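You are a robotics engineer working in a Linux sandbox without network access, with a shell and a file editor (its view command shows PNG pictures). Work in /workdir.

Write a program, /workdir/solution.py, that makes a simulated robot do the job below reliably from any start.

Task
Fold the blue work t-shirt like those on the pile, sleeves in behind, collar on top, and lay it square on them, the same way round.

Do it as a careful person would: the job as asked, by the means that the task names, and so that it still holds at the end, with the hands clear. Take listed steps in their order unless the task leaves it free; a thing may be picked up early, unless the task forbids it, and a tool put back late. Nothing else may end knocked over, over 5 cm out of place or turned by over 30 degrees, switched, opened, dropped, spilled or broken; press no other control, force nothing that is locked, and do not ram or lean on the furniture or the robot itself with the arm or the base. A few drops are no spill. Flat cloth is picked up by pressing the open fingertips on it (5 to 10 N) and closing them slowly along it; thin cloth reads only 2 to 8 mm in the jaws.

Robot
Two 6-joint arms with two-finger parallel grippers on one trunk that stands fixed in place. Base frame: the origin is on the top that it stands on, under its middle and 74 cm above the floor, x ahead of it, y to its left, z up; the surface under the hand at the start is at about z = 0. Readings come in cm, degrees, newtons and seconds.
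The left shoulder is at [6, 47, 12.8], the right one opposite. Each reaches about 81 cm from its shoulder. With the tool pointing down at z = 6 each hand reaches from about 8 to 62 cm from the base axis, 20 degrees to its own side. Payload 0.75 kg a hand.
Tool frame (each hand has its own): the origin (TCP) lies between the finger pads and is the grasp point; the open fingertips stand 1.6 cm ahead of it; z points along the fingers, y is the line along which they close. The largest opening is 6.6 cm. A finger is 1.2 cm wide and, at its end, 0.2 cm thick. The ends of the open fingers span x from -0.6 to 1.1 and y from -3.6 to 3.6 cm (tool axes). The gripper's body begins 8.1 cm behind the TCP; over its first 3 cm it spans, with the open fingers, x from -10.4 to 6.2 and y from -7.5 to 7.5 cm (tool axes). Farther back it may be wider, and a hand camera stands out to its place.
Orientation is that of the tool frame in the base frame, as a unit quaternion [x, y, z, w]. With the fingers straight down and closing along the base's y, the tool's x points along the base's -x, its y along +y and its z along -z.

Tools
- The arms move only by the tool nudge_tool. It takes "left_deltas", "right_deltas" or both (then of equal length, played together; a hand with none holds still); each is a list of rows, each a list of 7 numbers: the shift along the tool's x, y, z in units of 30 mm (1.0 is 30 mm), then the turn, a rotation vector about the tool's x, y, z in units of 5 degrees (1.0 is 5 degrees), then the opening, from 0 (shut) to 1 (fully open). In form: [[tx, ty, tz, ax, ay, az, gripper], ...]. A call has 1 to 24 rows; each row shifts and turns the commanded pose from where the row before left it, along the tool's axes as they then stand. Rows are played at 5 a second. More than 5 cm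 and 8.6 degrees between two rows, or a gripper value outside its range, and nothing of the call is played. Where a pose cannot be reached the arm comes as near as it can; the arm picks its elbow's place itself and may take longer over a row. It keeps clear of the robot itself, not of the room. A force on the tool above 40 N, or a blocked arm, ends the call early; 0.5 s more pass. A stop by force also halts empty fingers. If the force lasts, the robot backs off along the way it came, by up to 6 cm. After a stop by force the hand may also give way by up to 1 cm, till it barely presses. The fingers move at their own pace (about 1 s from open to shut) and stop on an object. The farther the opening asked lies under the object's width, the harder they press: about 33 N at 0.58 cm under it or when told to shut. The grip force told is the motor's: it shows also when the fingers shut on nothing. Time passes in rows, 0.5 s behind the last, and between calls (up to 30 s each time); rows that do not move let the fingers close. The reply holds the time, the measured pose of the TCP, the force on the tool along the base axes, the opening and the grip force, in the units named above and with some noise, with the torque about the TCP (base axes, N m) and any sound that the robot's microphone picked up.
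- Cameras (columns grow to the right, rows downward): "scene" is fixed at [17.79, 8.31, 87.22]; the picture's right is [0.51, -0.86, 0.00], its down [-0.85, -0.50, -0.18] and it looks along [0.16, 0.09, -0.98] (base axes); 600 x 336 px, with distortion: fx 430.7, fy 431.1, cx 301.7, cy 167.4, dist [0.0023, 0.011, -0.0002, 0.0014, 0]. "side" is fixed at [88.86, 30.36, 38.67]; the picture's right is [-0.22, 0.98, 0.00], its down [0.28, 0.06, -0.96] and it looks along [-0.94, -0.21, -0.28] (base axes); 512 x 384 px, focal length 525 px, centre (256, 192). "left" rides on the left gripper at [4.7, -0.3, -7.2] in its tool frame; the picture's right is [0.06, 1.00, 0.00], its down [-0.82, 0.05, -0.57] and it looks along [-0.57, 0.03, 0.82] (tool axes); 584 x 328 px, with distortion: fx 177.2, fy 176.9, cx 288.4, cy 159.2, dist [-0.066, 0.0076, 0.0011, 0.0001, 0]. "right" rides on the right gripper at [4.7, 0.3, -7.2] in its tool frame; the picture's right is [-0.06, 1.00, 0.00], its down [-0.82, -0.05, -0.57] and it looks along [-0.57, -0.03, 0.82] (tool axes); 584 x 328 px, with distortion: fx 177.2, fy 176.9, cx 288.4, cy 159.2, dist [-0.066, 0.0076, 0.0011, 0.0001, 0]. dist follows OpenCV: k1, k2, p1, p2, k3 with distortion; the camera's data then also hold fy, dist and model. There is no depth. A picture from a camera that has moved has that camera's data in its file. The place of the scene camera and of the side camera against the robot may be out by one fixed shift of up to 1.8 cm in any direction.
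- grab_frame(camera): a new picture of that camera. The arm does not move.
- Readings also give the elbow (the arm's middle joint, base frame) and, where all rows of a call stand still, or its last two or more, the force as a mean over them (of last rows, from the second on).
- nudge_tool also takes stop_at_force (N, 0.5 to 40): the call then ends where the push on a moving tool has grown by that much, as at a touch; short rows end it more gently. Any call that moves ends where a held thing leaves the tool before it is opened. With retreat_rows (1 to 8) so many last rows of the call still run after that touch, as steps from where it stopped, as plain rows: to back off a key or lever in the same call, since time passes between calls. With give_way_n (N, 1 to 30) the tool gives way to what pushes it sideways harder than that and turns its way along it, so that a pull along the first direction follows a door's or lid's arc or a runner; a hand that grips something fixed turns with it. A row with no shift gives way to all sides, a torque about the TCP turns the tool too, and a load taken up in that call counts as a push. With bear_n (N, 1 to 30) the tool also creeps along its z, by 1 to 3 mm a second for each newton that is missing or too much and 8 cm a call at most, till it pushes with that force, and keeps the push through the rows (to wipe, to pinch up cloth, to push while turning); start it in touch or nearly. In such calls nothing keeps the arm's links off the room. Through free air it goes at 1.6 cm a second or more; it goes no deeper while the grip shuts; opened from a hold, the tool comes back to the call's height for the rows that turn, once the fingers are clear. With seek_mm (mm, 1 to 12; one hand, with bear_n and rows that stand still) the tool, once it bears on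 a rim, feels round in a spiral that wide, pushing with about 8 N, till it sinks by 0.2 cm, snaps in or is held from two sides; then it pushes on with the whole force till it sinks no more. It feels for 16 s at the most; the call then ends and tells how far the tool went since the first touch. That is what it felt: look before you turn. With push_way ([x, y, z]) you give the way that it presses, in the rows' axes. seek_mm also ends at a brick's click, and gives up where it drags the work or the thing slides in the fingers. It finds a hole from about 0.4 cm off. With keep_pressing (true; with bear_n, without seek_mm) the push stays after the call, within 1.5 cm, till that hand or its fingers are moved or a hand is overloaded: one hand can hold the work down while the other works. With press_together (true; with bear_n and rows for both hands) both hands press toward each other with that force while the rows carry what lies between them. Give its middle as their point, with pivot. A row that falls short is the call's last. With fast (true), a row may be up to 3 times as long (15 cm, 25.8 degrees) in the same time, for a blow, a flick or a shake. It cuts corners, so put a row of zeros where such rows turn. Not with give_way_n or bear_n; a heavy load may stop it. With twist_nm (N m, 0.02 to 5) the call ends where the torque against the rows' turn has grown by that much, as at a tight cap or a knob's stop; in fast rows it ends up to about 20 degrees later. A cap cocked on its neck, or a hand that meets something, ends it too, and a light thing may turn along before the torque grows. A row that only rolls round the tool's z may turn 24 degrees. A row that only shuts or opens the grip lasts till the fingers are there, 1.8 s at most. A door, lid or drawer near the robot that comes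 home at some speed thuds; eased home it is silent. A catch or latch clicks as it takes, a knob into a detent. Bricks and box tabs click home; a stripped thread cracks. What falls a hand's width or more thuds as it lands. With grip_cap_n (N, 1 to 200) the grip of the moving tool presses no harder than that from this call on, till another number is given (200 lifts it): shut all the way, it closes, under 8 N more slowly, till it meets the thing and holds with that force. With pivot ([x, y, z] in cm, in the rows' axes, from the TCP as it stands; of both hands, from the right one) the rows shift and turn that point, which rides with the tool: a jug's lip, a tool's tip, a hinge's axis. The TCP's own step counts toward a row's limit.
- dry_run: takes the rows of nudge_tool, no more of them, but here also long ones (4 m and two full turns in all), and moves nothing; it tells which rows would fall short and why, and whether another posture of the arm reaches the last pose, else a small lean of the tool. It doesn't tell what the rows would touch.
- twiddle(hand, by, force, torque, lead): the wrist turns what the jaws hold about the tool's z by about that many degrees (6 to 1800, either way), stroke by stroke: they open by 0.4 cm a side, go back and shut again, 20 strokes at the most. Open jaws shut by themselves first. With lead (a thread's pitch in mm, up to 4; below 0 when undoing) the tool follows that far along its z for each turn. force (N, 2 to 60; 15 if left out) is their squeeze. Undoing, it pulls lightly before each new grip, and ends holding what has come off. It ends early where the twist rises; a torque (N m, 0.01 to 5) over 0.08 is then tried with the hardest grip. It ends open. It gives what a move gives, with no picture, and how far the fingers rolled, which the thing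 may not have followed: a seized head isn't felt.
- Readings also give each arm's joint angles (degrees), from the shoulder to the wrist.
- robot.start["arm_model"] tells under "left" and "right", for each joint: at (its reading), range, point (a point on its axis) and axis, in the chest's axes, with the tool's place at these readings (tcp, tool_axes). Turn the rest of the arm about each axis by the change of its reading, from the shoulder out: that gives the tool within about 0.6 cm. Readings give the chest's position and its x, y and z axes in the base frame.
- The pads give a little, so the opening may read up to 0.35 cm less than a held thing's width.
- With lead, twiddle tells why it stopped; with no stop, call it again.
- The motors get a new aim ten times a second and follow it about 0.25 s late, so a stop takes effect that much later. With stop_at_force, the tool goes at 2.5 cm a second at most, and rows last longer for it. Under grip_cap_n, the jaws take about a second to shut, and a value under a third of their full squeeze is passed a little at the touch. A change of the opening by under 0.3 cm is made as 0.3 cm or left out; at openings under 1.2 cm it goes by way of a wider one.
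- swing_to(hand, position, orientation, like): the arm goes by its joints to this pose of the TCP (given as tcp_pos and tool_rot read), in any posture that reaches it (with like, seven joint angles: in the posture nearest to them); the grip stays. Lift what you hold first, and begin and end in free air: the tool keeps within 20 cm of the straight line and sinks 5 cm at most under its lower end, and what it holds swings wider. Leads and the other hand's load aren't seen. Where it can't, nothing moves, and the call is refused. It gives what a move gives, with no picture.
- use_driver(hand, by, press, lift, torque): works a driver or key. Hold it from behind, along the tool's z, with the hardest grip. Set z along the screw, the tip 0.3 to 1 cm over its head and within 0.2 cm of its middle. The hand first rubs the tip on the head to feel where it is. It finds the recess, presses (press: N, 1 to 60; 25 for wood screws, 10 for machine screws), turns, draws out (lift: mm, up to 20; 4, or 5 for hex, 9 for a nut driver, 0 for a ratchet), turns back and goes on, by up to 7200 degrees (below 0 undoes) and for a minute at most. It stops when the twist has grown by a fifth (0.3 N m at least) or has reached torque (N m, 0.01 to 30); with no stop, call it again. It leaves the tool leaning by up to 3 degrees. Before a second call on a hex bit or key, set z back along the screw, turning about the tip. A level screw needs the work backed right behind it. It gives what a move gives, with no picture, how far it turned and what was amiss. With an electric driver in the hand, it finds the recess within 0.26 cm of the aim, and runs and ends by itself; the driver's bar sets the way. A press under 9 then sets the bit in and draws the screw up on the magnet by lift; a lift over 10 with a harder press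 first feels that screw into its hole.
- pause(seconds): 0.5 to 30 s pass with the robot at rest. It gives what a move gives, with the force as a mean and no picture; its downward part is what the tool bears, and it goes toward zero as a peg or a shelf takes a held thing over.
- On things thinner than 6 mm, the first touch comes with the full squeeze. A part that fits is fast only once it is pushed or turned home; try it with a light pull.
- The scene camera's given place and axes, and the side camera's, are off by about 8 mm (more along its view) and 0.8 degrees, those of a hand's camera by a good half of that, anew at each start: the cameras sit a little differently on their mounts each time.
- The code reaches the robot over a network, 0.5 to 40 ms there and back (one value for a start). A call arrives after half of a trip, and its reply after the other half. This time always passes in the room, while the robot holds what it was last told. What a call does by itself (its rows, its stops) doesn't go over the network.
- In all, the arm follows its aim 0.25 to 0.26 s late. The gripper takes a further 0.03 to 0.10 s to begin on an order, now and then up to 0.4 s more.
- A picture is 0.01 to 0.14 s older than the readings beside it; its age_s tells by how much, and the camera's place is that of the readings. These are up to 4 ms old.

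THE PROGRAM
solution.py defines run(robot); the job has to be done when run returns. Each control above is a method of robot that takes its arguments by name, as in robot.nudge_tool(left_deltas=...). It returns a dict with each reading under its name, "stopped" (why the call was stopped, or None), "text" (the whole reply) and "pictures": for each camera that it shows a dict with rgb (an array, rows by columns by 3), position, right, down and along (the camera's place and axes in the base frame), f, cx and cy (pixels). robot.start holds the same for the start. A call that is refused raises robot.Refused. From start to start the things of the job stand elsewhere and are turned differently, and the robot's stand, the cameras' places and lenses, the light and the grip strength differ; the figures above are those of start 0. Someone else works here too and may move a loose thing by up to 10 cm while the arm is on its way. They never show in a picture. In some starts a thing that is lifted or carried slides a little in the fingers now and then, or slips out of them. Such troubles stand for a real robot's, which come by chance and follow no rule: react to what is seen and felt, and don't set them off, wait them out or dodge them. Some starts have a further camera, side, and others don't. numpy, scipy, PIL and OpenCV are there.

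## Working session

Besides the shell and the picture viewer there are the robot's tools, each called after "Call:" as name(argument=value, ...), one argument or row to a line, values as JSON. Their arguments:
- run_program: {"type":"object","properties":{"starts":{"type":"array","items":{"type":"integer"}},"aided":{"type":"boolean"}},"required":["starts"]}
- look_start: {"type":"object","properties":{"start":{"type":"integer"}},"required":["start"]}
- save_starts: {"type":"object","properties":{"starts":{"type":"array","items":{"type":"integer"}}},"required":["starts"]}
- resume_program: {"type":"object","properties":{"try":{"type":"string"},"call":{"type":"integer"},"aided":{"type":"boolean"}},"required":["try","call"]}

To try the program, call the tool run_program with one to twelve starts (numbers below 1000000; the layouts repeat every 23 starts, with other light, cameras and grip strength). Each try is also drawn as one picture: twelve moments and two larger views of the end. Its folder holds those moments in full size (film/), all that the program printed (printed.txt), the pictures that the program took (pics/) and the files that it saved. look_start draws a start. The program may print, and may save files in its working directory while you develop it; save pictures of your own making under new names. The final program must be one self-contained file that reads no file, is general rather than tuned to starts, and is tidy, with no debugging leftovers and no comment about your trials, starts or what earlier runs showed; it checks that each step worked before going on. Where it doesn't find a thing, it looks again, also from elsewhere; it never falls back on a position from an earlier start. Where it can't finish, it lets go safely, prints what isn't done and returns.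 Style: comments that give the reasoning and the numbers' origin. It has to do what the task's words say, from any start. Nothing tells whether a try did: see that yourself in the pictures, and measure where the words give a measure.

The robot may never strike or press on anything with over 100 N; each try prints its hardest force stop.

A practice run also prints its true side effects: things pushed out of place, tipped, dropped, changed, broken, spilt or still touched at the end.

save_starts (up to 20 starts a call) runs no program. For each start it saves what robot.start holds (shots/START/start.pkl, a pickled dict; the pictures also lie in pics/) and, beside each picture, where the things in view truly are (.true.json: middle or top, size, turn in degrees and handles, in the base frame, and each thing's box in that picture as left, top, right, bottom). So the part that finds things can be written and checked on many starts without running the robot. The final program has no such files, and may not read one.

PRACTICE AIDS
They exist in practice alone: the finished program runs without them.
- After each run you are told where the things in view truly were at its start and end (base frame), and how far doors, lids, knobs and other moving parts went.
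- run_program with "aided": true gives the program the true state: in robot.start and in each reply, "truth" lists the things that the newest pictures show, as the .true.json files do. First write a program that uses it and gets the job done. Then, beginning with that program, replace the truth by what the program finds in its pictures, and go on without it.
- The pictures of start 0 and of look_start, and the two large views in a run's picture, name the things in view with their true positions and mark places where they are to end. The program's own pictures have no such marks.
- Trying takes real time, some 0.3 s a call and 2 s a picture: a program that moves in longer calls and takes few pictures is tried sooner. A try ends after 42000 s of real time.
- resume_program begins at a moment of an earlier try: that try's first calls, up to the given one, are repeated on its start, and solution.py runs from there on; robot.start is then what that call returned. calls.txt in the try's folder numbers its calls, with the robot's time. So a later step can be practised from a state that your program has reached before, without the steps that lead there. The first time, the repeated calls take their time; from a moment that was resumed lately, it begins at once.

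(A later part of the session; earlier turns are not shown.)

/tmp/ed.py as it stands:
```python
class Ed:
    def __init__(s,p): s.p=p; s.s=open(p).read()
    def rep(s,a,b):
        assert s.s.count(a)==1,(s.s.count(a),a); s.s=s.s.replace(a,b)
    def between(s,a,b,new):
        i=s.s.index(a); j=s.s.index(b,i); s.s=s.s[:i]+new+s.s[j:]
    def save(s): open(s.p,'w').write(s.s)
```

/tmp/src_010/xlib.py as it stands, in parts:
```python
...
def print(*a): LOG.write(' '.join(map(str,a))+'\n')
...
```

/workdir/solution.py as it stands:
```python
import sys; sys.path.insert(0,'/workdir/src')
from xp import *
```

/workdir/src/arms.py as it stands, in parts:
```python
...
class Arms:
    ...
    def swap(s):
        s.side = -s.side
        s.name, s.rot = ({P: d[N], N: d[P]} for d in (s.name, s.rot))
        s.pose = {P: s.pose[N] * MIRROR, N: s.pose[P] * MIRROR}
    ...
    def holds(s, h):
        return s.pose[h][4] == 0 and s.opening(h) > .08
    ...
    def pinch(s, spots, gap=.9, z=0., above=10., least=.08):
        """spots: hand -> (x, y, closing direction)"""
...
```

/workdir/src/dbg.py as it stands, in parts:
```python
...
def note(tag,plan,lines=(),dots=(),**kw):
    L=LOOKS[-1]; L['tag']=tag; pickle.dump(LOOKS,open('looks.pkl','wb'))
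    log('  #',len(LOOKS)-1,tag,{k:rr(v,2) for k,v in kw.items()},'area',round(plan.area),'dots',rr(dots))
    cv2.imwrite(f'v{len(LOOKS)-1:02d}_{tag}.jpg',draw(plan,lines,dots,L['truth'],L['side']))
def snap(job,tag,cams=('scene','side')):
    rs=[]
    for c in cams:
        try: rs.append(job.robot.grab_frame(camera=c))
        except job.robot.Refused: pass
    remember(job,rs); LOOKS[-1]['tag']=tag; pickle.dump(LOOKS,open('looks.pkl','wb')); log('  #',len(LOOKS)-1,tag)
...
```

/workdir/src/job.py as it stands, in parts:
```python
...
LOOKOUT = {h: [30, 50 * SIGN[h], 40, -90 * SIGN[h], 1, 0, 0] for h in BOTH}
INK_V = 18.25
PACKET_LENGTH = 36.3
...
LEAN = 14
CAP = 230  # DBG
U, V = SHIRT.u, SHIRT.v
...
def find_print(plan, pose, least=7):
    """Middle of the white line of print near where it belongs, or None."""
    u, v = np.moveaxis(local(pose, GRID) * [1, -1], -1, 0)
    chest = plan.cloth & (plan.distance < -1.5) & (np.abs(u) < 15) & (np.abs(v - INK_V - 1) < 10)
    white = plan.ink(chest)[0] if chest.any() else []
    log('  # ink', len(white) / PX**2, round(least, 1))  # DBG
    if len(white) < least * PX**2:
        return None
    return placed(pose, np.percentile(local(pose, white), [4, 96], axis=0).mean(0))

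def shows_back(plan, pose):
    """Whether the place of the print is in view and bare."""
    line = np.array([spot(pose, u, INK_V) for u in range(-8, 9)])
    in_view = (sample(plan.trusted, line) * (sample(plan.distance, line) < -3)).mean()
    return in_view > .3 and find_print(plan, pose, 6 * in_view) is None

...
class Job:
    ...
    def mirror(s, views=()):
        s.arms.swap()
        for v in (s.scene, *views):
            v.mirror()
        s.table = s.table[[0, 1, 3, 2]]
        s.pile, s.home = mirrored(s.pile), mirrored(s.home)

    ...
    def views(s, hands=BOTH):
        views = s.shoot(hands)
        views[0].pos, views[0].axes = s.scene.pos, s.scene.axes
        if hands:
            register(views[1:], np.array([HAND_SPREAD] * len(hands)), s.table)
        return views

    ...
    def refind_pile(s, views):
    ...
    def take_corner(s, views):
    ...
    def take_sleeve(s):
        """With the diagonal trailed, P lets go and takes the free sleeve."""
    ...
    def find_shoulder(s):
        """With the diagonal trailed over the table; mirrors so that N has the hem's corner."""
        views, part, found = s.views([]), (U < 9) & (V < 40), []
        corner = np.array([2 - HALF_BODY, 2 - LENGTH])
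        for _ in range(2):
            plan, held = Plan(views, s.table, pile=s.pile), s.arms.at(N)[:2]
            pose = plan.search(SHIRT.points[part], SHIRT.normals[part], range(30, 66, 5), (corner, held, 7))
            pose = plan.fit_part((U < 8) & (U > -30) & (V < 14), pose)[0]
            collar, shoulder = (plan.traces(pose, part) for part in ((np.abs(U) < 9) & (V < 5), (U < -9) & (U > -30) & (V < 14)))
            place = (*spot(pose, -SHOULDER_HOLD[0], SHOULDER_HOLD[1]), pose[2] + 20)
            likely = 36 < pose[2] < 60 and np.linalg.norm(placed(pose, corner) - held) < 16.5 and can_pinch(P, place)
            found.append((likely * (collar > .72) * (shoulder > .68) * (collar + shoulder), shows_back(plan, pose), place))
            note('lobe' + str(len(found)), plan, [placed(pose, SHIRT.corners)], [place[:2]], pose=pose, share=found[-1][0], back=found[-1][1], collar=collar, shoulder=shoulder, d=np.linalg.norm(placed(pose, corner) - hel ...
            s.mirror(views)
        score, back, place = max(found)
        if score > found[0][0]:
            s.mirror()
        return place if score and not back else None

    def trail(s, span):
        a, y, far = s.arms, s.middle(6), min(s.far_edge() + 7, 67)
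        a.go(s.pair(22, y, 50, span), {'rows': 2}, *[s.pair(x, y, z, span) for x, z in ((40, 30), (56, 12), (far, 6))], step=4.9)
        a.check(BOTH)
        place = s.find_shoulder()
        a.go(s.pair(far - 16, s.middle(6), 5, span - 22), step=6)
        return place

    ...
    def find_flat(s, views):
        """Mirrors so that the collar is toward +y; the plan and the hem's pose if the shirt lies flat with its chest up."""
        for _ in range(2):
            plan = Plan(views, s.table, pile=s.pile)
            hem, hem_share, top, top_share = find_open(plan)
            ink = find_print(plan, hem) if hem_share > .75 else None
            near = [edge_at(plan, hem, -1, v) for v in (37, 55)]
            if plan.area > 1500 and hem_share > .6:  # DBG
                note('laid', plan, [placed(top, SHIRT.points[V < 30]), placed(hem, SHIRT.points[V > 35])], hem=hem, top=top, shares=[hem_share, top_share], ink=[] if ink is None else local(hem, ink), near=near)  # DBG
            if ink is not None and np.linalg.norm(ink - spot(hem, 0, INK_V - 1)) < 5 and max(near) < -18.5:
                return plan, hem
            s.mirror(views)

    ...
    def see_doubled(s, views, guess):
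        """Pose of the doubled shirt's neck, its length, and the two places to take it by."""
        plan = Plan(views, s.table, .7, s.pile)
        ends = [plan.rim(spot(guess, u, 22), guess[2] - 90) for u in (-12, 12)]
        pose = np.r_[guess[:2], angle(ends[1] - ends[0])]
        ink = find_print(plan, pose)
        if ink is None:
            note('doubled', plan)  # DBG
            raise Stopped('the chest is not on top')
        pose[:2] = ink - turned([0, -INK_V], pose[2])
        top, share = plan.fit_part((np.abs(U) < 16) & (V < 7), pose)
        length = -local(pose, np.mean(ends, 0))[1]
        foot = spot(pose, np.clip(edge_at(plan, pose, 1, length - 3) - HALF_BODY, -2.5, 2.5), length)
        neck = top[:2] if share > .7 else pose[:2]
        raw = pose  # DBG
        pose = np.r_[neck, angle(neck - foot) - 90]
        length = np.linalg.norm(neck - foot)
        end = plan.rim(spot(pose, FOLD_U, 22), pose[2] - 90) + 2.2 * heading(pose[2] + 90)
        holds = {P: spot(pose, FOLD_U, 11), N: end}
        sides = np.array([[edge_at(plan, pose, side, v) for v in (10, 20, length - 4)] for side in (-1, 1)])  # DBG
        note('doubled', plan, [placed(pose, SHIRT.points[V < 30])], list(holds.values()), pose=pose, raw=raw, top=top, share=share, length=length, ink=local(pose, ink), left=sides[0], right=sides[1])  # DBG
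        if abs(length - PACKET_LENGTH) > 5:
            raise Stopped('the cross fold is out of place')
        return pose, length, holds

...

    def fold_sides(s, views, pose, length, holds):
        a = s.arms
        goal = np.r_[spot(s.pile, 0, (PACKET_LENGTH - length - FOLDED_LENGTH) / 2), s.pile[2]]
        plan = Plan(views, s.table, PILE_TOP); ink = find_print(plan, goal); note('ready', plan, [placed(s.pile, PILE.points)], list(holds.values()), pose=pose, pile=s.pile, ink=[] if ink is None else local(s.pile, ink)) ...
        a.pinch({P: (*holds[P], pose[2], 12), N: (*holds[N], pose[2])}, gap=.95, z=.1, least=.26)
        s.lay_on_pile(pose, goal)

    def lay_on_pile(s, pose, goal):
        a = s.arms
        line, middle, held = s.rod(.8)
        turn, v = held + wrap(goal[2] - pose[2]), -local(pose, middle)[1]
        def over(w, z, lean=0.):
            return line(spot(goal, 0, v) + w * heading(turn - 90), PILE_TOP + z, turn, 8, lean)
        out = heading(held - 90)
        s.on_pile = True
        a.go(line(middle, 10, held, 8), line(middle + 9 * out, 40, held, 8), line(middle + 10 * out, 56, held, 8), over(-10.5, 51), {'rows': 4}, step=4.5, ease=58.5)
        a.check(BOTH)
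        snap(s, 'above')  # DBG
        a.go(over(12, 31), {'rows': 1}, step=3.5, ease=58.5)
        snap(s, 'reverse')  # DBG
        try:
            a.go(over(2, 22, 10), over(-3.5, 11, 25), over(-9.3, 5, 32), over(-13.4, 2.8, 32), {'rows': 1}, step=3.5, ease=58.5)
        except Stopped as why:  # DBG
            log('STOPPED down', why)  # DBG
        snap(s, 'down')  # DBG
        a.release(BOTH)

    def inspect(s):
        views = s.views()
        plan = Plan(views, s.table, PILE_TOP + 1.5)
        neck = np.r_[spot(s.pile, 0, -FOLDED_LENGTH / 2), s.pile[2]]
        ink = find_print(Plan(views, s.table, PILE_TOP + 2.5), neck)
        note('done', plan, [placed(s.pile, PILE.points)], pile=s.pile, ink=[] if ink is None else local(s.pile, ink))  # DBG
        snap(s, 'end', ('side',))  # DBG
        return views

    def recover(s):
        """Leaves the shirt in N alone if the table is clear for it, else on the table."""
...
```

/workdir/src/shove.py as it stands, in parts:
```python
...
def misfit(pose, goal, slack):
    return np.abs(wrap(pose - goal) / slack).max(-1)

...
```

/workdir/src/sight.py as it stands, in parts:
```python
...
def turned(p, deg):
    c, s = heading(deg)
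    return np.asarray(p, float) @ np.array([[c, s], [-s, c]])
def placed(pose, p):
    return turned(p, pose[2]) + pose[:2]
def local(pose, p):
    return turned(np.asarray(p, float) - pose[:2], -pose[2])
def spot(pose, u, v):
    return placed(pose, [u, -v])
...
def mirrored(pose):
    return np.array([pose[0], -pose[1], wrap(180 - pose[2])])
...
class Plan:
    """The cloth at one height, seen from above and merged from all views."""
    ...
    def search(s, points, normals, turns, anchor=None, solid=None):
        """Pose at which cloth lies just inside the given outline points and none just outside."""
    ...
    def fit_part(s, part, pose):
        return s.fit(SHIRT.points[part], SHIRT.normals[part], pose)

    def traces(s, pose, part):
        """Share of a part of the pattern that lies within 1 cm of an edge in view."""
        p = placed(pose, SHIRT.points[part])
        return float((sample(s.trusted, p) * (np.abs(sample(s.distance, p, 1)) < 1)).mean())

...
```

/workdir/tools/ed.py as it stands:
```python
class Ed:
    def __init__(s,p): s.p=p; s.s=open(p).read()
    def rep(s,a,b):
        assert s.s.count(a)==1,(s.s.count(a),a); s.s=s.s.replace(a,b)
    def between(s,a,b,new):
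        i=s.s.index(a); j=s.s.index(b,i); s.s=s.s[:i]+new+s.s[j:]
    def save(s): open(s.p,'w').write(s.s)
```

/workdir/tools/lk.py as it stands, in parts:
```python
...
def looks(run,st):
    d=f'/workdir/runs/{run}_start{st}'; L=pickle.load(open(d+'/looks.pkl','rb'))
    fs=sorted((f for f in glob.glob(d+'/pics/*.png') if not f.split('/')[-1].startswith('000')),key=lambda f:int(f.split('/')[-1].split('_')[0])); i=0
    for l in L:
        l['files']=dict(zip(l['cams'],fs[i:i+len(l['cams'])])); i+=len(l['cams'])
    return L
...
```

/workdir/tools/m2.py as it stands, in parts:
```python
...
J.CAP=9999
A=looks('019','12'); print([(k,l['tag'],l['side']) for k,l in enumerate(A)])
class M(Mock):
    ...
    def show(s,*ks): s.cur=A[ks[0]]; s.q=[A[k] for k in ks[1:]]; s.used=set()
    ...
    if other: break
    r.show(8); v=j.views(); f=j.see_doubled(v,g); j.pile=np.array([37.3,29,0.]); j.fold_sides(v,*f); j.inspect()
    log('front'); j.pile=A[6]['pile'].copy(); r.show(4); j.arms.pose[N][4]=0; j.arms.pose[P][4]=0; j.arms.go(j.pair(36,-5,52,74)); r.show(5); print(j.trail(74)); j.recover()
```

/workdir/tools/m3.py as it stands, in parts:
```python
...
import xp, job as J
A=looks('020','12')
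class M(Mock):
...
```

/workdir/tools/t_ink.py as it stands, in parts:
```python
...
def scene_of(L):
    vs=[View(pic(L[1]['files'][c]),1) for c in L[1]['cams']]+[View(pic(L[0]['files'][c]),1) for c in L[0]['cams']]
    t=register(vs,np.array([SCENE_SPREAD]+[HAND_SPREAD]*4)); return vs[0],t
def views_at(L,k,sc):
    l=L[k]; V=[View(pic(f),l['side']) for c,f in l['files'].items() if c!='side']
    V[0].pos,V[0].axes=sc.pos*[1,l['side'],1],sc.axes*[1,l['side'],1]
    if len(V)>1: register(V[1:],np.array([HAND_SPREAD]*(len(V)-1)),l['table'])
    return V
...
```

```bash
cd /workdir; python - <<'EOF'
import sys; sys.path.insert(0,'tools')
from ed import Ed
e=Ed('src/job.py')
e.rep('''    """Middle of the white line of print near where it belongs, or None."""''','''    """Middle and direction of the white line of print near where it belongs, or None."""''')
e.rep("""    return placed(pose, np.percentile(local(pose, white), [4, 96], axis=0).mean(0))
""","""    white = local(pose, white)
    slope = np.polyfit(*white.T, 1)[0]
    return np.r_[placed(pose, np.percentile(white, [4, 96], axis=0).mean(0)), pose[2] + np.degrees(np.arctan(slope))]
""")
e.rep("ink=[] if ink is None else local(hem, ink), near=near)","ink=[] if ink is None else local(hem, ink[:2]), near=near)")
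e.rep("np.linalg.norm(ink - spot(hem, 0, INK_V - 1)) < 5","np.linalg.norm(ink[:2] - spot(hem, 0, INK_V - 1)) < 5")
e.rep("pose[:2] = ink - turned([0, -INK_V], pose[2])","pose[:2] = ink[:2] - turned([INK_U * s.arms.side, -INK_V], pose[2])")
e.rep("ink=local(pose, ink), left","ink=[*local(pose, ink[:2]), ink[2] - pose[2]], left")
e.rep("INK_V = 18.25","INK_U, INK_V = -.5, 18.4")
e.between("    def fold_sides(","    def lay_on_pile(",'''    def neck_of_print(s, views, z):
        """Pose of the neck of the top shirt on the pile, as its print tells it; None if that is not in view."""
        ink = find_print(Plan(views, s.table, z), np.r_[spot(s.pile, 0, -FOLDED_LENGTH / 2), s.pile[2]])
        return None if ink is None else np.r_[spot(ink, -INK_U * s.arms.side, -INK_V), ink[2]]

    def fold_sides(s, views, pose, length, holds):
        a, neck = s.arms, np.r_[spot(s.pile, 0, -FOLDED_LENGTH / 2), s.pile[2]]
        printed = s.neck_of_print(views, PILE_TOP)
        if printed is not None and misfit(printed, neck, [4, 3, 10]) < 1:
            neck += .8 * (printed - neck)
        s.neck = neck
        goal = np.r_[spot(neck, 0, (PACKET_LENGTH - length) / 2), neck[2]]
        note('ready', Plan(views, s.table, PILE_TOP), [placed(s.pile, PILE.points)], list(holds.values()), pose=pose, pile=s.pile, neck=neck, printed=[] if printed is None else printed)  # DBG
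        a.pinch({P: (*holds[P], pose[2], 12), N: (*holds[N], pose[2])}, gap=.95, z=.1, least=.26)
        s.lay_on_pile(pose, goal)

''')
e.between("        neck = np.r_[spot(s.pile, 0, -FOLDED_LENGTH / 2), s.pile[2]]\n        ink = find_print(Plan(views, s.table, PILE_TOP + 2.5)","        snap(s, 'end'","""        neck = s.neck_of_print(views, PILE_TOP + 2.5)
        note('done', plan, [placed(s.pile, PILE.points)], pile=s.pile, neck=[] if neck is None else [*local(s.neck, neck[:2]), neck[2] - s.neck[2]])  # DBG
""")
e.save()
e=Ed('tools/m2.py')
e.rep("A=looks('019','12')","A=looks('020','12')")
e.rep("r.show(8); v=j.views(); f=j.see_doubled(v,g); j.pile=np.array([37.3,29,0.]); j.fold_sides(v,*f); j.inspect()",
"r.show(13); v=j.views(); j.pile=np.array([37.3,29,0.]); j.refind_pile(v); f=j.see_doubled(v,np.array([33.6,9,-5])); j.fold_sides(v,*f); r.show(17); j.inspect(); j.recover()")
e.rep("print(j.trail(74)); j.recover()","print(j.trail(74)); r.show(4); j.take_sleeve(); j.recover(); r.show(3); j.pile=A[3]['pile'].copy()\n    if j.arms.side!=A[3]['side']: j.arms.swap(); j.scene.mirror(); j.table=j.table[[0,1,3,2]]; j.home=mirrored(j.home)\n    j.take_corner(j.views())")
e.save()
EOF
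printf "import sys; sys.path.insert(0,'/workdir/src')\nfrom job import *\n" > solution.py
python tools/m2.py 2>&1 | tail -5; grep -v '^t=\|truth\|slabs' /tmp/mock_start1/log.txt | cut -c1-260
cat > tools/t_back.py <<'EOF'
import sys,os; sys.path[:0]=['/workdir/tools','/workdir/src']
from t_ink import *
import job as J
out=[]; J.log=lambda *a: out.append(a[1:])
part=(U<9)&(V<40); corner=np.array([2-HALF_BODY,2-LENGTH])
for run,sts in (('020','0 1 2 3 5 8 12 14'),('019','0 5 8 9 16')):
  for st in sts.split():
    L=looks(run,st); sc,tb=scene_of(L)
    for k,l in enumerate(L):
        if l['tag']!='lobe2' or L[k-1]['tag']=='lobe2': continue
        v=views_at(L,k,sc); plan=Plan(v,l['table'],pile=l['pile']); held=l['pose']['N'][:2]
        pose=plan.search(SHIRT.points[part],SHIRT.normals[part],range(30,66,5),(corner,held,7)); pose=plan.fit_part((U<8)&(U>-30)&(V<14),pose)[0]
        c,s=(plan.traces(pose,p) for p in ((np.abs(U)<9)&(V<5),(U<-9)&(U>-30)&(V<14)))
        if c>.72 and s>.68: out.clear(); print(run,st,k,round(c,2),round(s,2),shows_back(plan,pose),out)
EOF
python tools/t_back.py
```

```text
               ~~~~~~~~~~~~~~~~~~^^^^^^^^^^
  File "/workdir/tools/m2.py", line 16, in grab_frame
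    return {'pictures':{camera:pic(s.cur['files'][camera])},'truth':s.truth}
                                   ~~~~~~~~~~~~~~^^^^^^^^
KeyError: 'left'
  # table [73.3, 4.8, nan, 64.9] pile [26.8, -13.3, -92.1] 1.0 [(14, 2), (7, 2), (7, 2), (4, 1), (5, 2)]
  # ink 25.0 7
  # 2 laid {'hem': [29.13, 30.96, -1.6], 'top': [27.07, 31.66, 5.62], 'shares': [1.0, 1.0], 'ink': [-0.54, -16.96], 'near': [-19.1, -21.0]} area 2846 dots []
DOUBLE 0
  # 2 tuck {} area 2846 dots [[10.7, -4.8], [50.2, -5.9]]
  # 3 hang
  # pile [38.7, 29.5, 1.5] wanted [37.3, 29.0, 0.0] 1
  # ink 26.25 7
  # 4 doubled {'pose': [28.08, 8.1, 0.18], 'raw': [30.12, 7.48, -5.95], 'top': [28.08, 8.1, 1.85], 'share': 0.94, 'length': 37.34, 'ink': [0.57, -18.97, 0.61], 'left': [-21.5, -23.5, -21.0], 'right': [27.4, 31.5, 24.0]} area 1700 dots [[13.9, -2.9], [14.0, -25
  # ink 25.5625 7
  # 4 ready {'pose': [28.08, 8.1, 0.18], 'pile': [38.68, 29.5, 1.53], 'neck': [37.52, 46.55, 3.83], 'printed': [37.35, 46.39, 4.41]} area 2646 dots [[13.9, -2.9], [14.0, -25.3]]
  # 5 above
   clipped N [51.7, 14.1, 36.9] [50.9, 13.0, 36.4]
   clipped N [51.7, 14.1, 36.9] [50.9, 13.0, 36.4]
  # 6 reverse
  # 7 down
  # ink 26.875 7
  # 8 done {'pile': [38.68, 29.5, 1.53], 'neck': [2.15, 1.42, 1.38]} area 1319 dots []
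  # 9 end
   clipped N [32.0, 20.0, 48.0] [31.4, 18.5, 47.2]
front
  # ink 18.0 6.0
  # 11 lobe1 {'pose': [44.26, 23.55, 38.93], 'share': 0.0, 'back': 0.0, 'collar': 0.65, 'shoulder': 0.21, 'd': 4.03} area 2348 dots [[35.3, 7.2]]
  # ink 23.0625 6.0
  # 11 lobe2 {'pose': [52.5, 26.17, 29.91], 'share': 0.0, 'back': 0.0, 'collar': 0.9, 'shoulder': 0.88, 'd': 8.34} area 2348 dots [[41.1, 11.4]]
020 0 3 0.95 0.88 False []
020 2 5 0.95 0.96 False [(28.6875, np.float64(6.0))]
020 3 5 1.0 0.92 False [(27.6875, np.float64(6.0))]
020 5 14 0.95 0.92 True [(0.0, np.float64(6.0))]
020 8 5 0.85 0.83 False []
020 12 5 0.8 0.92 False [(28.4375, np.float64(6.0))]
020 14 5 0.95 1.0 False [(15.125, np.float64(6.0))]
020 14 7 0.95 0.88 False [(26.625, np.float64(6.0))]
019 0 3 0.75 0.79 False []
019 8 7 0.9 0.92 True [(0.0, np.float64(4.6))]
019 9 4 0.85 0.92 True [(0.0, np.float64(6.0))]
019 16 3 0.85 0.96 False []
```

```bash
cd /workdir; python - <<'EOF'
import sys; sys.path.insert(0,'tools')
from ed import Ed
e=Ed('src/job.py')
e.rep("""            found.append((likely * (collar > .72) * (shoulder > .68) * (collar + shoulder), shows_back(plan, pose), place))""",
"""            back = shows_back(Plan(views, s.table + [9, 0, 0, 0], pile=s.pile), pose)
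            found.append((likely * (collar > .72) * (shoulder > .68) * (collar + shoulder), back, place))""")
e.save()
e=Ed('tools/m2.py')
e.rep("r.show(4); j.take_sleeve()","r.show(6); j.take_sleeve()")
e.save()
e=Ed('tools/t_back.py')
e.rep("shows_back(plan,pose)","shows_back(Plan(v,l['table']+[9,0,0,0],pile=l['pile']),pose)")
e.save()
EOF
python tools/m2.py 2>&1 | tail -5; grep -v 'truth\|slabs' /tmp/mock_start1/log.txt | sed -n '/^front/,$p' | cut -c1-170; python tools/t_back.py
```

```text
[(0, None, 1), (1, None, 1), (2, None, -1), (3, 'heap', -1), (4, 'tail', -1), (5, 'lobe2', -1), (6, 'tuck', -1), (7, 'hang', -1), (8, 'doubled', -1), (9, None, -1), (10, None, -1), (11, None, -1), (12, None, -1), (13, 'ready', -1), (14, 'above', -1), (15, 'reverse', -1), (16, 'down', -1), (17, 'done', -1), (18, 'end', -1), (19, None, -1), (20, None, -1), (21, None, -1), (22, 'done', -1), (23, 'end', -1)]
None
front
t=64.8 w=4 n=8 P[36.0, 32.0, 52.0, -90.0] t45 e[0.0, 0.0, 0.0] F[-1.0, -0.0, -2.0] o0.25 N[36.0, -42.0, 52.0, 70.3] t43 e[-0.0, -0.0, -0.0] F[0.0, 0.0, -0.0] o0.25
t=69.1 w=4 n=19 P[67.0, 31.0, 6.0, -90.0] t23 e[0.0, 0.0, 0.0] F[-1.0, -0.0, -2.0] o0.25 N[67.0, -43.0, 6.0, 70.3] t18 e[-0.0, 0.0, -0.0] F[0.0, 0.0, -0.0] o0.25
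  # ink 18.0 6.0
  # 11 lobe1 {'pose': [44.26, 23.55, 38.93], 'share': 0.0, 'back': 0.0, 'collar': 0.65, 'shoulder': 0.21, 'd': 4.03} area 2348 dots [[35.3, 7.2]]
  # ink 23.0625 6.0
  # 11 lobe2 {'pose': [52.5, 26.17, 29.91], 'share': 0.0, 'back': 0.0, 'collar': 0.9, 'shoulder': 0.88, 'd': 8.34} area 2348 dots [[41.1, 11.4]]
t=70.4 w=5 n=4 P[51.0, 20.0, 5.0, -90.0] t0 e[0.0, 0.0, 0.0] F[-1.0, -0.0, -2.0] o0.25 N[51.0, -32.0, 5.0, 70.3] t0 e[-0.0, 0.0, -0.0] F[0.0, 0.0, -0.0] o0.25
t=72.3 w=5 n=7 P[51.0, 20.0, 17.0, -90.0] t0 e[0.0, 0.0, 0.0] F[-1.0, -0.0, -2.0] o2.97
t=73.6 w=5 n=4 P[30.0, 50.0, 40.0, -90.0] t4 e[0.0, 0.0, 0.0] F[-1.0, -0.0, -2.0] o6.6
  # 12 sleeve {} area 3695 dots [[49.0, 29.4]]
t=78.3 w=5 n=21 P[49.0, 29.4, 0.9, 46.3] t7 e[0.0, 0.0, 0.0] F[-1.0, -0.0, -2.0] o0.25
t=80.2 w=5 n=7 P[51.0, 32.0, 17.0, -70.3] t0 e[-0.0, 0.0, -0.0] F[0.0, -0.0, -0.0] o2.97
t=81.7 w=5 n=5 N[49.0, -29.4, 25.0, -46.3] t7 e[0.0, -0.0, 0.0] F[-1.0, 0.0, -2.0] o0.25
t=83.2 w=5 n=5 P[51.0, 32.0, 21.0, -70.3] t0 e[-0.0, 0.0, -0.0] F[0.0, -0.0, -0.0] o2.97
t=84.7 w=5 n=5 P[30.0, 50.0, 40.0, -90.0] t4 e[-0.0, 0.0, -0.0] F[0.0, -0.0, -0.0] o6.6
t=87.0 w=5 n=9 P[30.0, 50.0, 40.0, -90.0] t4 e[-0.0, 0.0, -0.0] F[0.0, -0.0, -0.0] o6.6 N[30.0, -50.0, 40.0, 90.0] t4 e[0.0, -0.0, 0.0] F[-1.0, 0.0, -2.0] o6.6
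  # corner [21.6, 33.5, 269.2] 1.0
  # 13 heap {} area 1471 dots [[23.5, 35.2], [26.4, -16.0]]
t=91.3 w=6 n=19 P[23.5, 35.2, 1.4, 42.5] t5 e[-0.0, -0.0, -0.0] F[0.0, -0.0, -0.0] o0.25
t=92.6 w=6 n=4 N[23.5, -35.2, 25.0, -42.5] t5 e[-0.0, -0.0, 0.0] F[0.0, 0.0, -0.0] o0.25
t=0.7 w=6 n=1 P[27.9, 41.3, 37.4, -0.0] t0 e[0.0, 0.0, 0.0] F[-1.0, -0.0, -2.0] o6.59 N[39.6, -47.0, 28.0, 0.0] t0 e[0.0, 0.0, 0.0] F[0.0, 0.0, -0.0] o6.59
t=2.4 w=6 n=6 P[30.0, 50.0, 40.0, -90.0] t22 e[0.0, 0.0, 0.0] F[-1.0, -0.0, -2.0] o6.6 N[30.0, -50.0, 40.0, 90.0] t22 e[0.0, 0.0, 0.0] F[0.0, 0.0, -0.0] o6.6
t=3.1 w=6 n=1 P[30.0, 50.0, 40.0, -90.0] t4 e[0.0, 0.0, 0.0] F[-1.0, -0.0, -2.0] o6.6 N[30.0, -50.0, 40.0, 90.0] t4 e[0.0, 0.0, 0.0] F[0.0, 0.0, -0.0] o6.6
  # table [73.3, 4.8, nan, 64.9] pile [26.8, -13.3, -92.1] 1.0 [(14, 2), (7, 2), (7, 2), (4, 1), (5, 2)]
  # ink 25.0 7
  # 16 laid {'hem': [29.13, 30.96, -1.6], 'top': [27.07, 31.66, 5.62], 'shares': [1.0, 1.0], 'ink': [-0.54, -16.96], 'near': [-19.1, -21.0]} area 2846 dots []
DOUBLE 1
  # 16 tuck {} area 2846 dots [[10.7, -4.8], [50.2, -5.9]]
t=7.4 w=8 n=19 P[10.7, -4.8, 1.0, -1.6] t0 e[-0.0, -0.0, -0.0] F[0.0, -0.0, -0.0] o0.25 N[50.2, -5.9, 1.1, 178.4] t10 e[0.0, 0.0, -0.0] F[-1.0, 0.0, -2.0] o0.25
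t=12.7 w=8 n=28 P[26.3, 7.1, 45.0, -27.3] t35 e[0.0, 0.0, 0.0] F[-1.0, -0.0, -2.0] o0.25 N[61.7, -11.1, 45.0, 152.7] t79 e[0.0, 0.0, 0.0] F[0.0, 0.0, -0.0] o0.25
t=14.0 w=8 n=28 P[26.3, 7.1, 45.0, -27.3] t35 e[0.0, 0.0, 0.0] F[-1.0, -0.0, -2.0] o0.25 N[61.7, -11.1, 45.0, 152.7] t78 e[0.0, 0.0, 0.0] F[0.0, 0.0, -0.0] o0.25
  # 17 hang
t=18.1 w=8 n=18 P[9.3, -25.9, 3.0, -27.3] t44 e[0.0, 0.0, 0.0] F[-1.0, -0.0, -2.0] o0.25 N[44.7, -44.1, 3.0, 152.7] t0 e[0.0, 0.0, -0.0] F[0.0, 0.0, -0.0] o0.25
t=20.0 w=8 n=7 P[9.1, -23.1, 13.9, -27.3] t41 e[0.0, 0.0, 0.0] F[-1.0, -0.0, -2.0] o2.97 N[44.7, -44.1, 15.0, 152.7] t0 e[0.0, 0.0, -0.0] F[0.0, 0.0, -0.0] o2.97
020 0 3 0.95 0.88 False [(26.3125, np.float64(6.0))]
020 2 5 0.95 0.96 False [(28.6875, np.float64(6.0))]
020 3 5 1.0 0.92 False [(27.6875, np.float64(6.0))]
020 5 14 0.95 0.92 True [(0.0, np.float64(6.0))]
020 8 5 0.85 0.83 True [(0.0, np.float64(6.0))]
020 12 5 0.8 0.92 False [(28.4375, np.float64(6.0))]
020 14 5 0.95 1.0 False [(15.125, np.float64(6.0))]
020 14 7 0.95 0.88 False [(26.625, np.float64(6.0))]
019 0 3 0.75 0.79 False [(25.1875, np.float64(6.0))]
019 8 7 0.9 0.92 True [(0.0, np.float64(6.0))]
019 9 4 0.85 0.92 True [(0.0, np.float64(6.0))]
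019 16 3 0.85 0.96 False []
```

```bash
cd /workdir; sed -i 's/^CAP = 230/CAP = 190/' src/job.py; grep -n "^CAP" src/job.py; cat solution.py; cp -r src bak/src_022
```

```text
12:CAP = 190  # DBG
import sys; sys.path.insert(0,'/workdir/src')
from job import *
```

Call:
run_program(
  starts=[0,1,2,3,5,7,8,9,10,12,14,16],
  aided=true,
)

```text
start 0: the program ran to its end; ended at 194 s after 106 calls; force stops 0; side effects: none; picture: runs/022_start0/film.png
truly, at the start (base frame, cm): blue work t-shirt middle [41.1, 7.0, 4.4], its own corners (two of the hem, then the upper outer ends) [[38.7, 0.5, 0.1], [48.7, 18.9, 0.8], [49.0, 8.7, 0.1], [46.2, 5.9, 0.1]], the middle of its top edge [50.9, 9.6, 0.1], 14% lying open; folded blue t-shirt middle [36.8, 60.7, 4.9], turned 93.0 degrees; folded blue t-shirt middle [35.8, 59.5, 2.9], turned 94.0 degrees; folded blue t-shirt middle [36.2, 60.4, 0.9], turned 92.0 degrees
truly, at the end (base frame, cm): blue work t-shirt middle [41.0, 62.0, 7.3], its own corners (two of the hem, then the upper outer ends) [[50.3, 71.9, 7.0], [40.7, 59.0, 7.5], [37.9, 53.2, 6.0], [31.1, 58.1, 6.5]], the middle of its top edge [19.2, 56.5, 6.1], 32% lying open; folded blue t-shirt middle [34.7, 59.7, 4.9], turned 104.0 degrees; folded blue t-shirt middle [33.6, 59.5, 2.9], turned 105.0 degrees; folded blue t-shirt middle [34.0, 59.8, 0.9], turned 102.0 degrees

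start 1: the program ran to its end; ended at 197 s after 112 calls; force stops 0; side effects: tee pile was pushed out of place; work tee is still touched; picture: runs/022_start1/film.png
truly, at the start (base frame, cm): blue work t-shirt middle [34.8, -17.4, 4.4], its own corners (two of the hem, then the upper outer ends) [[36.8, -24.1, 0.1], [34.0, -3.2, 0.8], [40.3, -11.4, 0.1], [39.7, -15.3, 0.1]], the middle of its top edge [41.3, -9.6, 0.1], 14% lying open; folded blue t-shirt middle [33.1, 23.7, 4.9], turned 82.0 degrees; folded blue t-shirt middle [31.9, 23.9, 2.9], turned 84.0 degrees; folded blue t-shirt middle [32.6, 24.4, 0.9], turned 81.0 degrees
truly, at the end (base frame, cm): blue work t-shirt middle [61.3, -32.7, -24.3], its own corners (two of the hem, then the upper outer ends) [[48.8, -21.4, 0.5], [61.2, -22.5, -34.6], [63.9, -31.3, -60.0], [65.1, -28.4, -25.1]], the middle of its top edge [58.9, -38.2, -42.3], 10% lying open; folded blue t-shirt middle [40.9, 53.4, 4.9], turned 84.0 degrees; folded blue t-shirt middle [39.7, 53.3, 2.9], turned 84.0 degrees; folded blue t-shirt middle [40.4, 53.9, 0.9], turned 81.0 degrees

start 2: the program ran to its end; ended at 211 s after 120 calls; force stops 1, the hardest at 40 N; side effects: tee pile was pushed out of place; work tee is still touched; picture: runs/022_start2/film.png
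truly, at the start (base frame, cm): blue work t-shirt middle [21.3, 22.8, 4.4], its own corners (two of the hem, then the upper outer ends) [[23.9, 29.3, 0.1], [13.4, 11.1, 0.9], [13.3, 21.4, 0.1], [16.2, 24.1, 0.1]], the middle of its top edge [11.5, 20.5, 0.1], 14% lying open; folded blue t-shirt middle [30.1, -15.1, 4.9], turned -106.0 degrees; folded blue t-shirt middle [31.2, -14.7, 2.9], turned -105.0 degrees; folded blue t-shirt middle [30.5, -14.8, 0.9], turned -108.0 degrees
truly, at the end (base frame, cm): blue work t-shirt middle [47.8, 36.8, 11.8], its own corners (two of the hem, then the upper outer ends) [[54.0, 30.4, 7.5], [45.6, 36.1, 51.5], [38.7, 48.0, 0.1], [46.3, 27.0, 0.1]], the middle of its top edge [46.7, 21.4, 2.3], 16% lying open

start 3: the program ran to its end; ended at 202 s after 121 calls; force stops 0; side effects: none; picture: runs/022_start3/film.png
truly, at the start (base frame, cm): blue work t-shirt middle [23.5, 16.2, 4.4], its own corners (two of the hem, then the upper outer ends) [[25.0, 23.0, 0.1], [17.5, 3.4, 0.9], [15.8, 13.5, 0.1], [18.2, 16.6, 0.1]], the middle of its top edge [14.2, 12.4, 0.1], 14% lying open; folded blue t-shirt middle [31.0, -23.1, 4.9], turned -101.0 degrees; folded blue t-shirt middle [32.1, -23.2, 2.9], turned -100.0 degrees; folded blue t-shirt middle [31.4, -23.4, 0.9], turned -102.0 degrees
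truly, at the end (base frame, cm): blue work t-shirt middle [30.0, -22.3, 7.3], its own corners (two of the hem, then the upper outer ends) [[42.2, -26.5, 6.1], [40.3, -30.6, 6.5], [34.6, -35.3, 6.9], [32.8, -23.6, 6.0]], the middle of its top edge [49.3, -24.9, 6.1], 29% lying open

start 5: the program ran to its end; ended at 208 s after 123 calls; force stops 0; side effects: tee pile was pushed out of place; work tee is still touched; picture: runs/022_start5/film.png
truly, at the start (base frame, cm): blue work t-shirt middle [39.6, -20.9, 4.4], its own corners (two of the hem, then the upper outer ends) [[37.7, -27.6, 0.1], [46.3, -8.4, 0.8], [47.4, -18.6, 0.1], [44.8, -21.6, 0.1]], the middle of its top edge [49.1, -17.6, 0.1], 14% lying open; folded blue t-shirt middle [31.1, 20.2, 4.9], turned 78.0 degrees; folded blue t-shirt middle [30.0, 20.1, 2.9], turned 79.0 degrees; folded blue t-shirt middle [30.7, 20.3, 0.9], turned 76.0 degrees
truly, at the end (base frame, cm): blue work t-shirt middle [61.0, -30.0, -28.7], its own corners (two of the hem, then the upper outer ends) [[51.9, -31.1, 2.0], [60.6, -37.2, 0.1], [61.3, -21.4, -50.1], [63.6, -31.2, -46.6]], the middle of its top edge [61.0, -26.4, -62.4], 9% lying open; folded blue t-shirt middle [41.2, 53.4, 4.9], turned 83.0 degrees; folded blue t-shirt middle [40.4, 53.0, 2.9], turned 87.0 degrees; folded blue t-shirt middle [41.0, 53.8, 0.9], turned 85.0 degrees

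start 7: the program ran to its end; ended at 340 s after 189 calls; force stops 2, the hardest at 40 N; side effects: none; picture: runs/022_start7/film.png
truly, at the start (base frame, cm): blue work t-shirt middle [35.7, -14.6, 4.4], its own corners (two of the hem, then the upper outer ends) [[37.1, -21.4, 0.1], [35.9, -0.4, 0.8], [41.6, -9.0, 0.1], [40.7, -12.8, 0.1]], the middle of its top edge [42.7, -7.3, 0.1], 14% lying open; folded blue t-shirt middle [35.5, 34.5, 4.9], turned 102.0 degrees; folded blue t-shirt middle [34.7, 33.7, 2.9], turned 103.0 degrees; folded blue t-shirt middle [35.1, 34.1, 0.9], turned 100.0 degrees
truly, at the end (base frame, cm): blue work t-shirt middle [40.2, 33.7, 7.2], its own corners (two of the hem, then the upper outer ends) [[29.5, 21.0, 6.8], [33.8, 31.7, 6.7], [39.4, 28.1, 6.0], [33.2, 32.4, 6.8]], the middle of its top edge [21.8, 29.7, 6.1], 28% lying open; folded blue t-shirt middle [36.6, 33.8, 4.9], turned 105.0 degrees; folded blue t-shirt middle [34.7, 33.1, 2.9], turned 104.0 degrees; folded blue t-shirt middle [35.1, 33.4, 0.9], turned 104.0 degrees

start 8: the program ran to its end; ended at 278 s after 157 calls; force stops 0; side effects: none; picture: runs/022_start8/film.png
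truly, at the start (base frame, cm): blue work t-shirt middle [28.5, -20.9, 4.4], its own corners (two of the hem, then the upper outer ends) [[26.8, -27.7, 0.1], [34.8, -8.3, 0.9], [36.2, -18.4, 0.1], [33.8, -21.5, 0.1]], the middle of its top edge [37.9, -17.4, 0.1], 14% lying open; folded blue t-shirt middle [28.7, 15.9, 4.9], turned 82.0 degrees; folded blue t-shirt middle [27.5, 16.1, 2.9], turned 83.0 degrees; folded blue t-shirt middle [28.2, 16.6, 0.9], turned 81.0 degrees
truly, at the end (base frame, cm): blue work t-shirt middle [33.0, 13.4, 7.5], its own corners (two of the hem, then the upper outer ends) [[18.0, 10.1, 7.0], [24.8, 14.0, 7.8], [31.2, 9.8, 6.0], [27.4, 15.3, 7.1]], the middle of its top edge [14.5, 20.0, 6.1], 27% lying open

start 9: the program ran to its end; ended at 379 s after 207 calls; force stops 0; side effects: none; picture: runs/022_start9/film.png
truly, at the start (base frame, cm): blue work t-shirt middle [36.6, -12.4, 4.4], its own corners (two of the hem, then the upper outer ends) [[37.0, -19.4, 0.1], [39.0, 1.5, 0.8], [43.3, -7.8, 0.1], [41.8, -11.5, 0.1]], the middle of its top edge [44.7, -6.3, 0.1], 14% lying open; folded blue t-shirt middle [30.0, 20.6, 4.9], turned 73.0 degrees; folded blue t-shirt middle [28.9, 20.1, 2.9], turned 74.0 degrees; folded blue t-shirt middle [29.7, 20.3, 0.9], turned 72.0 degrees
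truly, at the end (base frame, cm): blue work t-shirt middle [35.4, 18.8, 7.3], its own corners (two of the hem, then the upper outer ends) [[44.7, 19.9, 8.0], [38.8, 17.4, 6.3], [28.1, 14.9, 6.0], [28.5, 20.6, 6.5]], the middle of its top edge [14.3, 25.7, 6.1], 31% lying open

start 10: the program ran to its end; ended at 295 s after 168 calls; force stops 0; side effects: none; picture: runs/022_start10/film.png
truly, at the start (base frame, cm): blue work t-shirt middle [39.1, -16.7, 4.4], its own corners (two of the hem, then the upper outer ends) [[37.4, -23.5, 0.1], [45.5, -4.1, 0.9], [46.9, -14.3, 0.1], [44.3, -17.3, 0.1]], the middle of its top edge [48.6, -13.3, 0.1], 14% lying open; folded blue t-shirt middle [35.8, 28.4, 4.9], turned 88.0 degrees; folded blue t-shirt middle [34.5, 27.9, 2.9], turned 89.0 degrees; folded blue t-shirt middle [35.2, 28.8, 0.9], turned 86.0 degrees
truly, at the end (base frame, cm): blue work t-shirt middle [41.8, 27.9, 7.7], its own corners (two of the hem, then the upper outer ends) [[43.0, 33.3, 8.0], [47.3, 22.4, 6.1], [36.4, 23.1, 6.0], [35.9, 27.6, 7.4]], the middle of its top edge [19.7, 29.8, 6.0], 30% lying open; folded blue t-shirt middle [34.5, 29.0, 4.9], turned 81.0 degrees; folded blue t-shirt middle [33.3, 29.1, 2.9], turned 83.0 degrees; folded blue t-shirt middle [33.8, 29.6, 0.9], turned 81.0 degrees

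start 12: the program ran to its end; ended at 213 s after 121 calls; force stops 1, the hardest at 40 N; side effects: none; picture: runs/022_start12/film.png
truly, at the start (base frame, cm): blue work t-shirt middle [24.9, 26.9, 4.4], its own corners (two of the hem, then the upper outer ends) [[23.2, 33.7, 0.1], [25.1, 12.8, 0.8], [19.2, 21.1, 0.1], [20.0, 25.0, 0.1]], the middle of its top edge [18.2, 19.4, 0.1], 13% lying open; folded blue t-shirt middle [27.1, -13.5, 4.9], turned -92.0 degrees; folded blue t-shirt middle [28.4, -13.0, 2.9], turned -91.0 degrees; folded blue t-shirt middle [27.8, -13.9, 0.9], turned -94.0 degrees
truly, at the end (base frame, cm): blue work t-shirt middle [23.8, -11.3, 7.3], its own corners (two of the hem, then the upper outer ends) [[30.9, -11.7, 6.7], [33.6, -15.5, 7.3], [30.3, -11.0, 7.7], [26.1, -15.7, 6.0]], the middle of its top edge [42.8, -12.5, 6.1], 29% lying open

start 14: the program ran to its end; ended at 205 s after 119 calls; force stops 0; side effects: tee pile was pushed out of place; work tee is still touched; picture: runs/022_start14/film.png
truly, at the start (base frame, cm): blue work t-shirt middle [22.0, 23.3, 4.4], its own corners (two of the hem, then the upper outer ends) [[22.9, 30.2, 0.1], [17.1, 10.1, 0.8], [14.6, 20.0, 0.1], [16.7, 23.3, 0.1]], the middle of its top edge [13.0, 18.7, 0.1], 14% lying open; folded blue t-shirt middle [28.6, -18.3, 4.9], turned -93.0 degrees; folded blue t-shirt middle [29.8, -18.0, 2.9], turned -92.0 degrees; folded blue t-shirt middle [29.2, -18.9, 0.9], turned -95.0 degrees
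truly, at the end (base frame, cm): blue work t-shirt middle [48.6, 38.3, 14.6], its own corners (two of the hem, then the upper outer ends) [[40.2, 38.2, 15.2], [47.9, 35.1, 48.9], [46.7, 46.6, 0.3], [50.2, 36.0, 0.1]], the middle of its top edge [38.6, 30.8, 1.1], 11% lying open

start 16: the program ran to its end; ended at 200 s after 96 calls; force stops 0; side effects: work tee is still touched; picture: runs/022_start16/film.png
truly, at the start (base frame, cm): blue work t-shirt middle [35.9, 14.9, 4.4], its own corners (two of the hem, then the upper outer ends) [[36.8, 7.9, 0.1], [37.2, 28.9, 0.8], [42.2, 20.0, 0.1], [41.0, 16.2, 0.1]], the middle of its top edge [43.4, 21.6, 0.1], 14% lying open; folded blue t-shirt middle [36.4, 63.4, 4.9], turned 89.0 degrees; folded blue t-shirt middle [35.3, 62.7, 2.9], turned 91.0 degrees
truly, at the end (base frame, cm): blue work t-shirt middle [48.1, -3.0, 3.6], its own corners (two of the hem, then the upper outer ends) [[42.0, 22.4, 0.3], [40.7, 3.7, 0.2], [49.4, -30.3, 1.2], [21.8, 9.0, 22.0]], the middle of its top edge [32.2, -17.7, 0.2], 52% lying open
```

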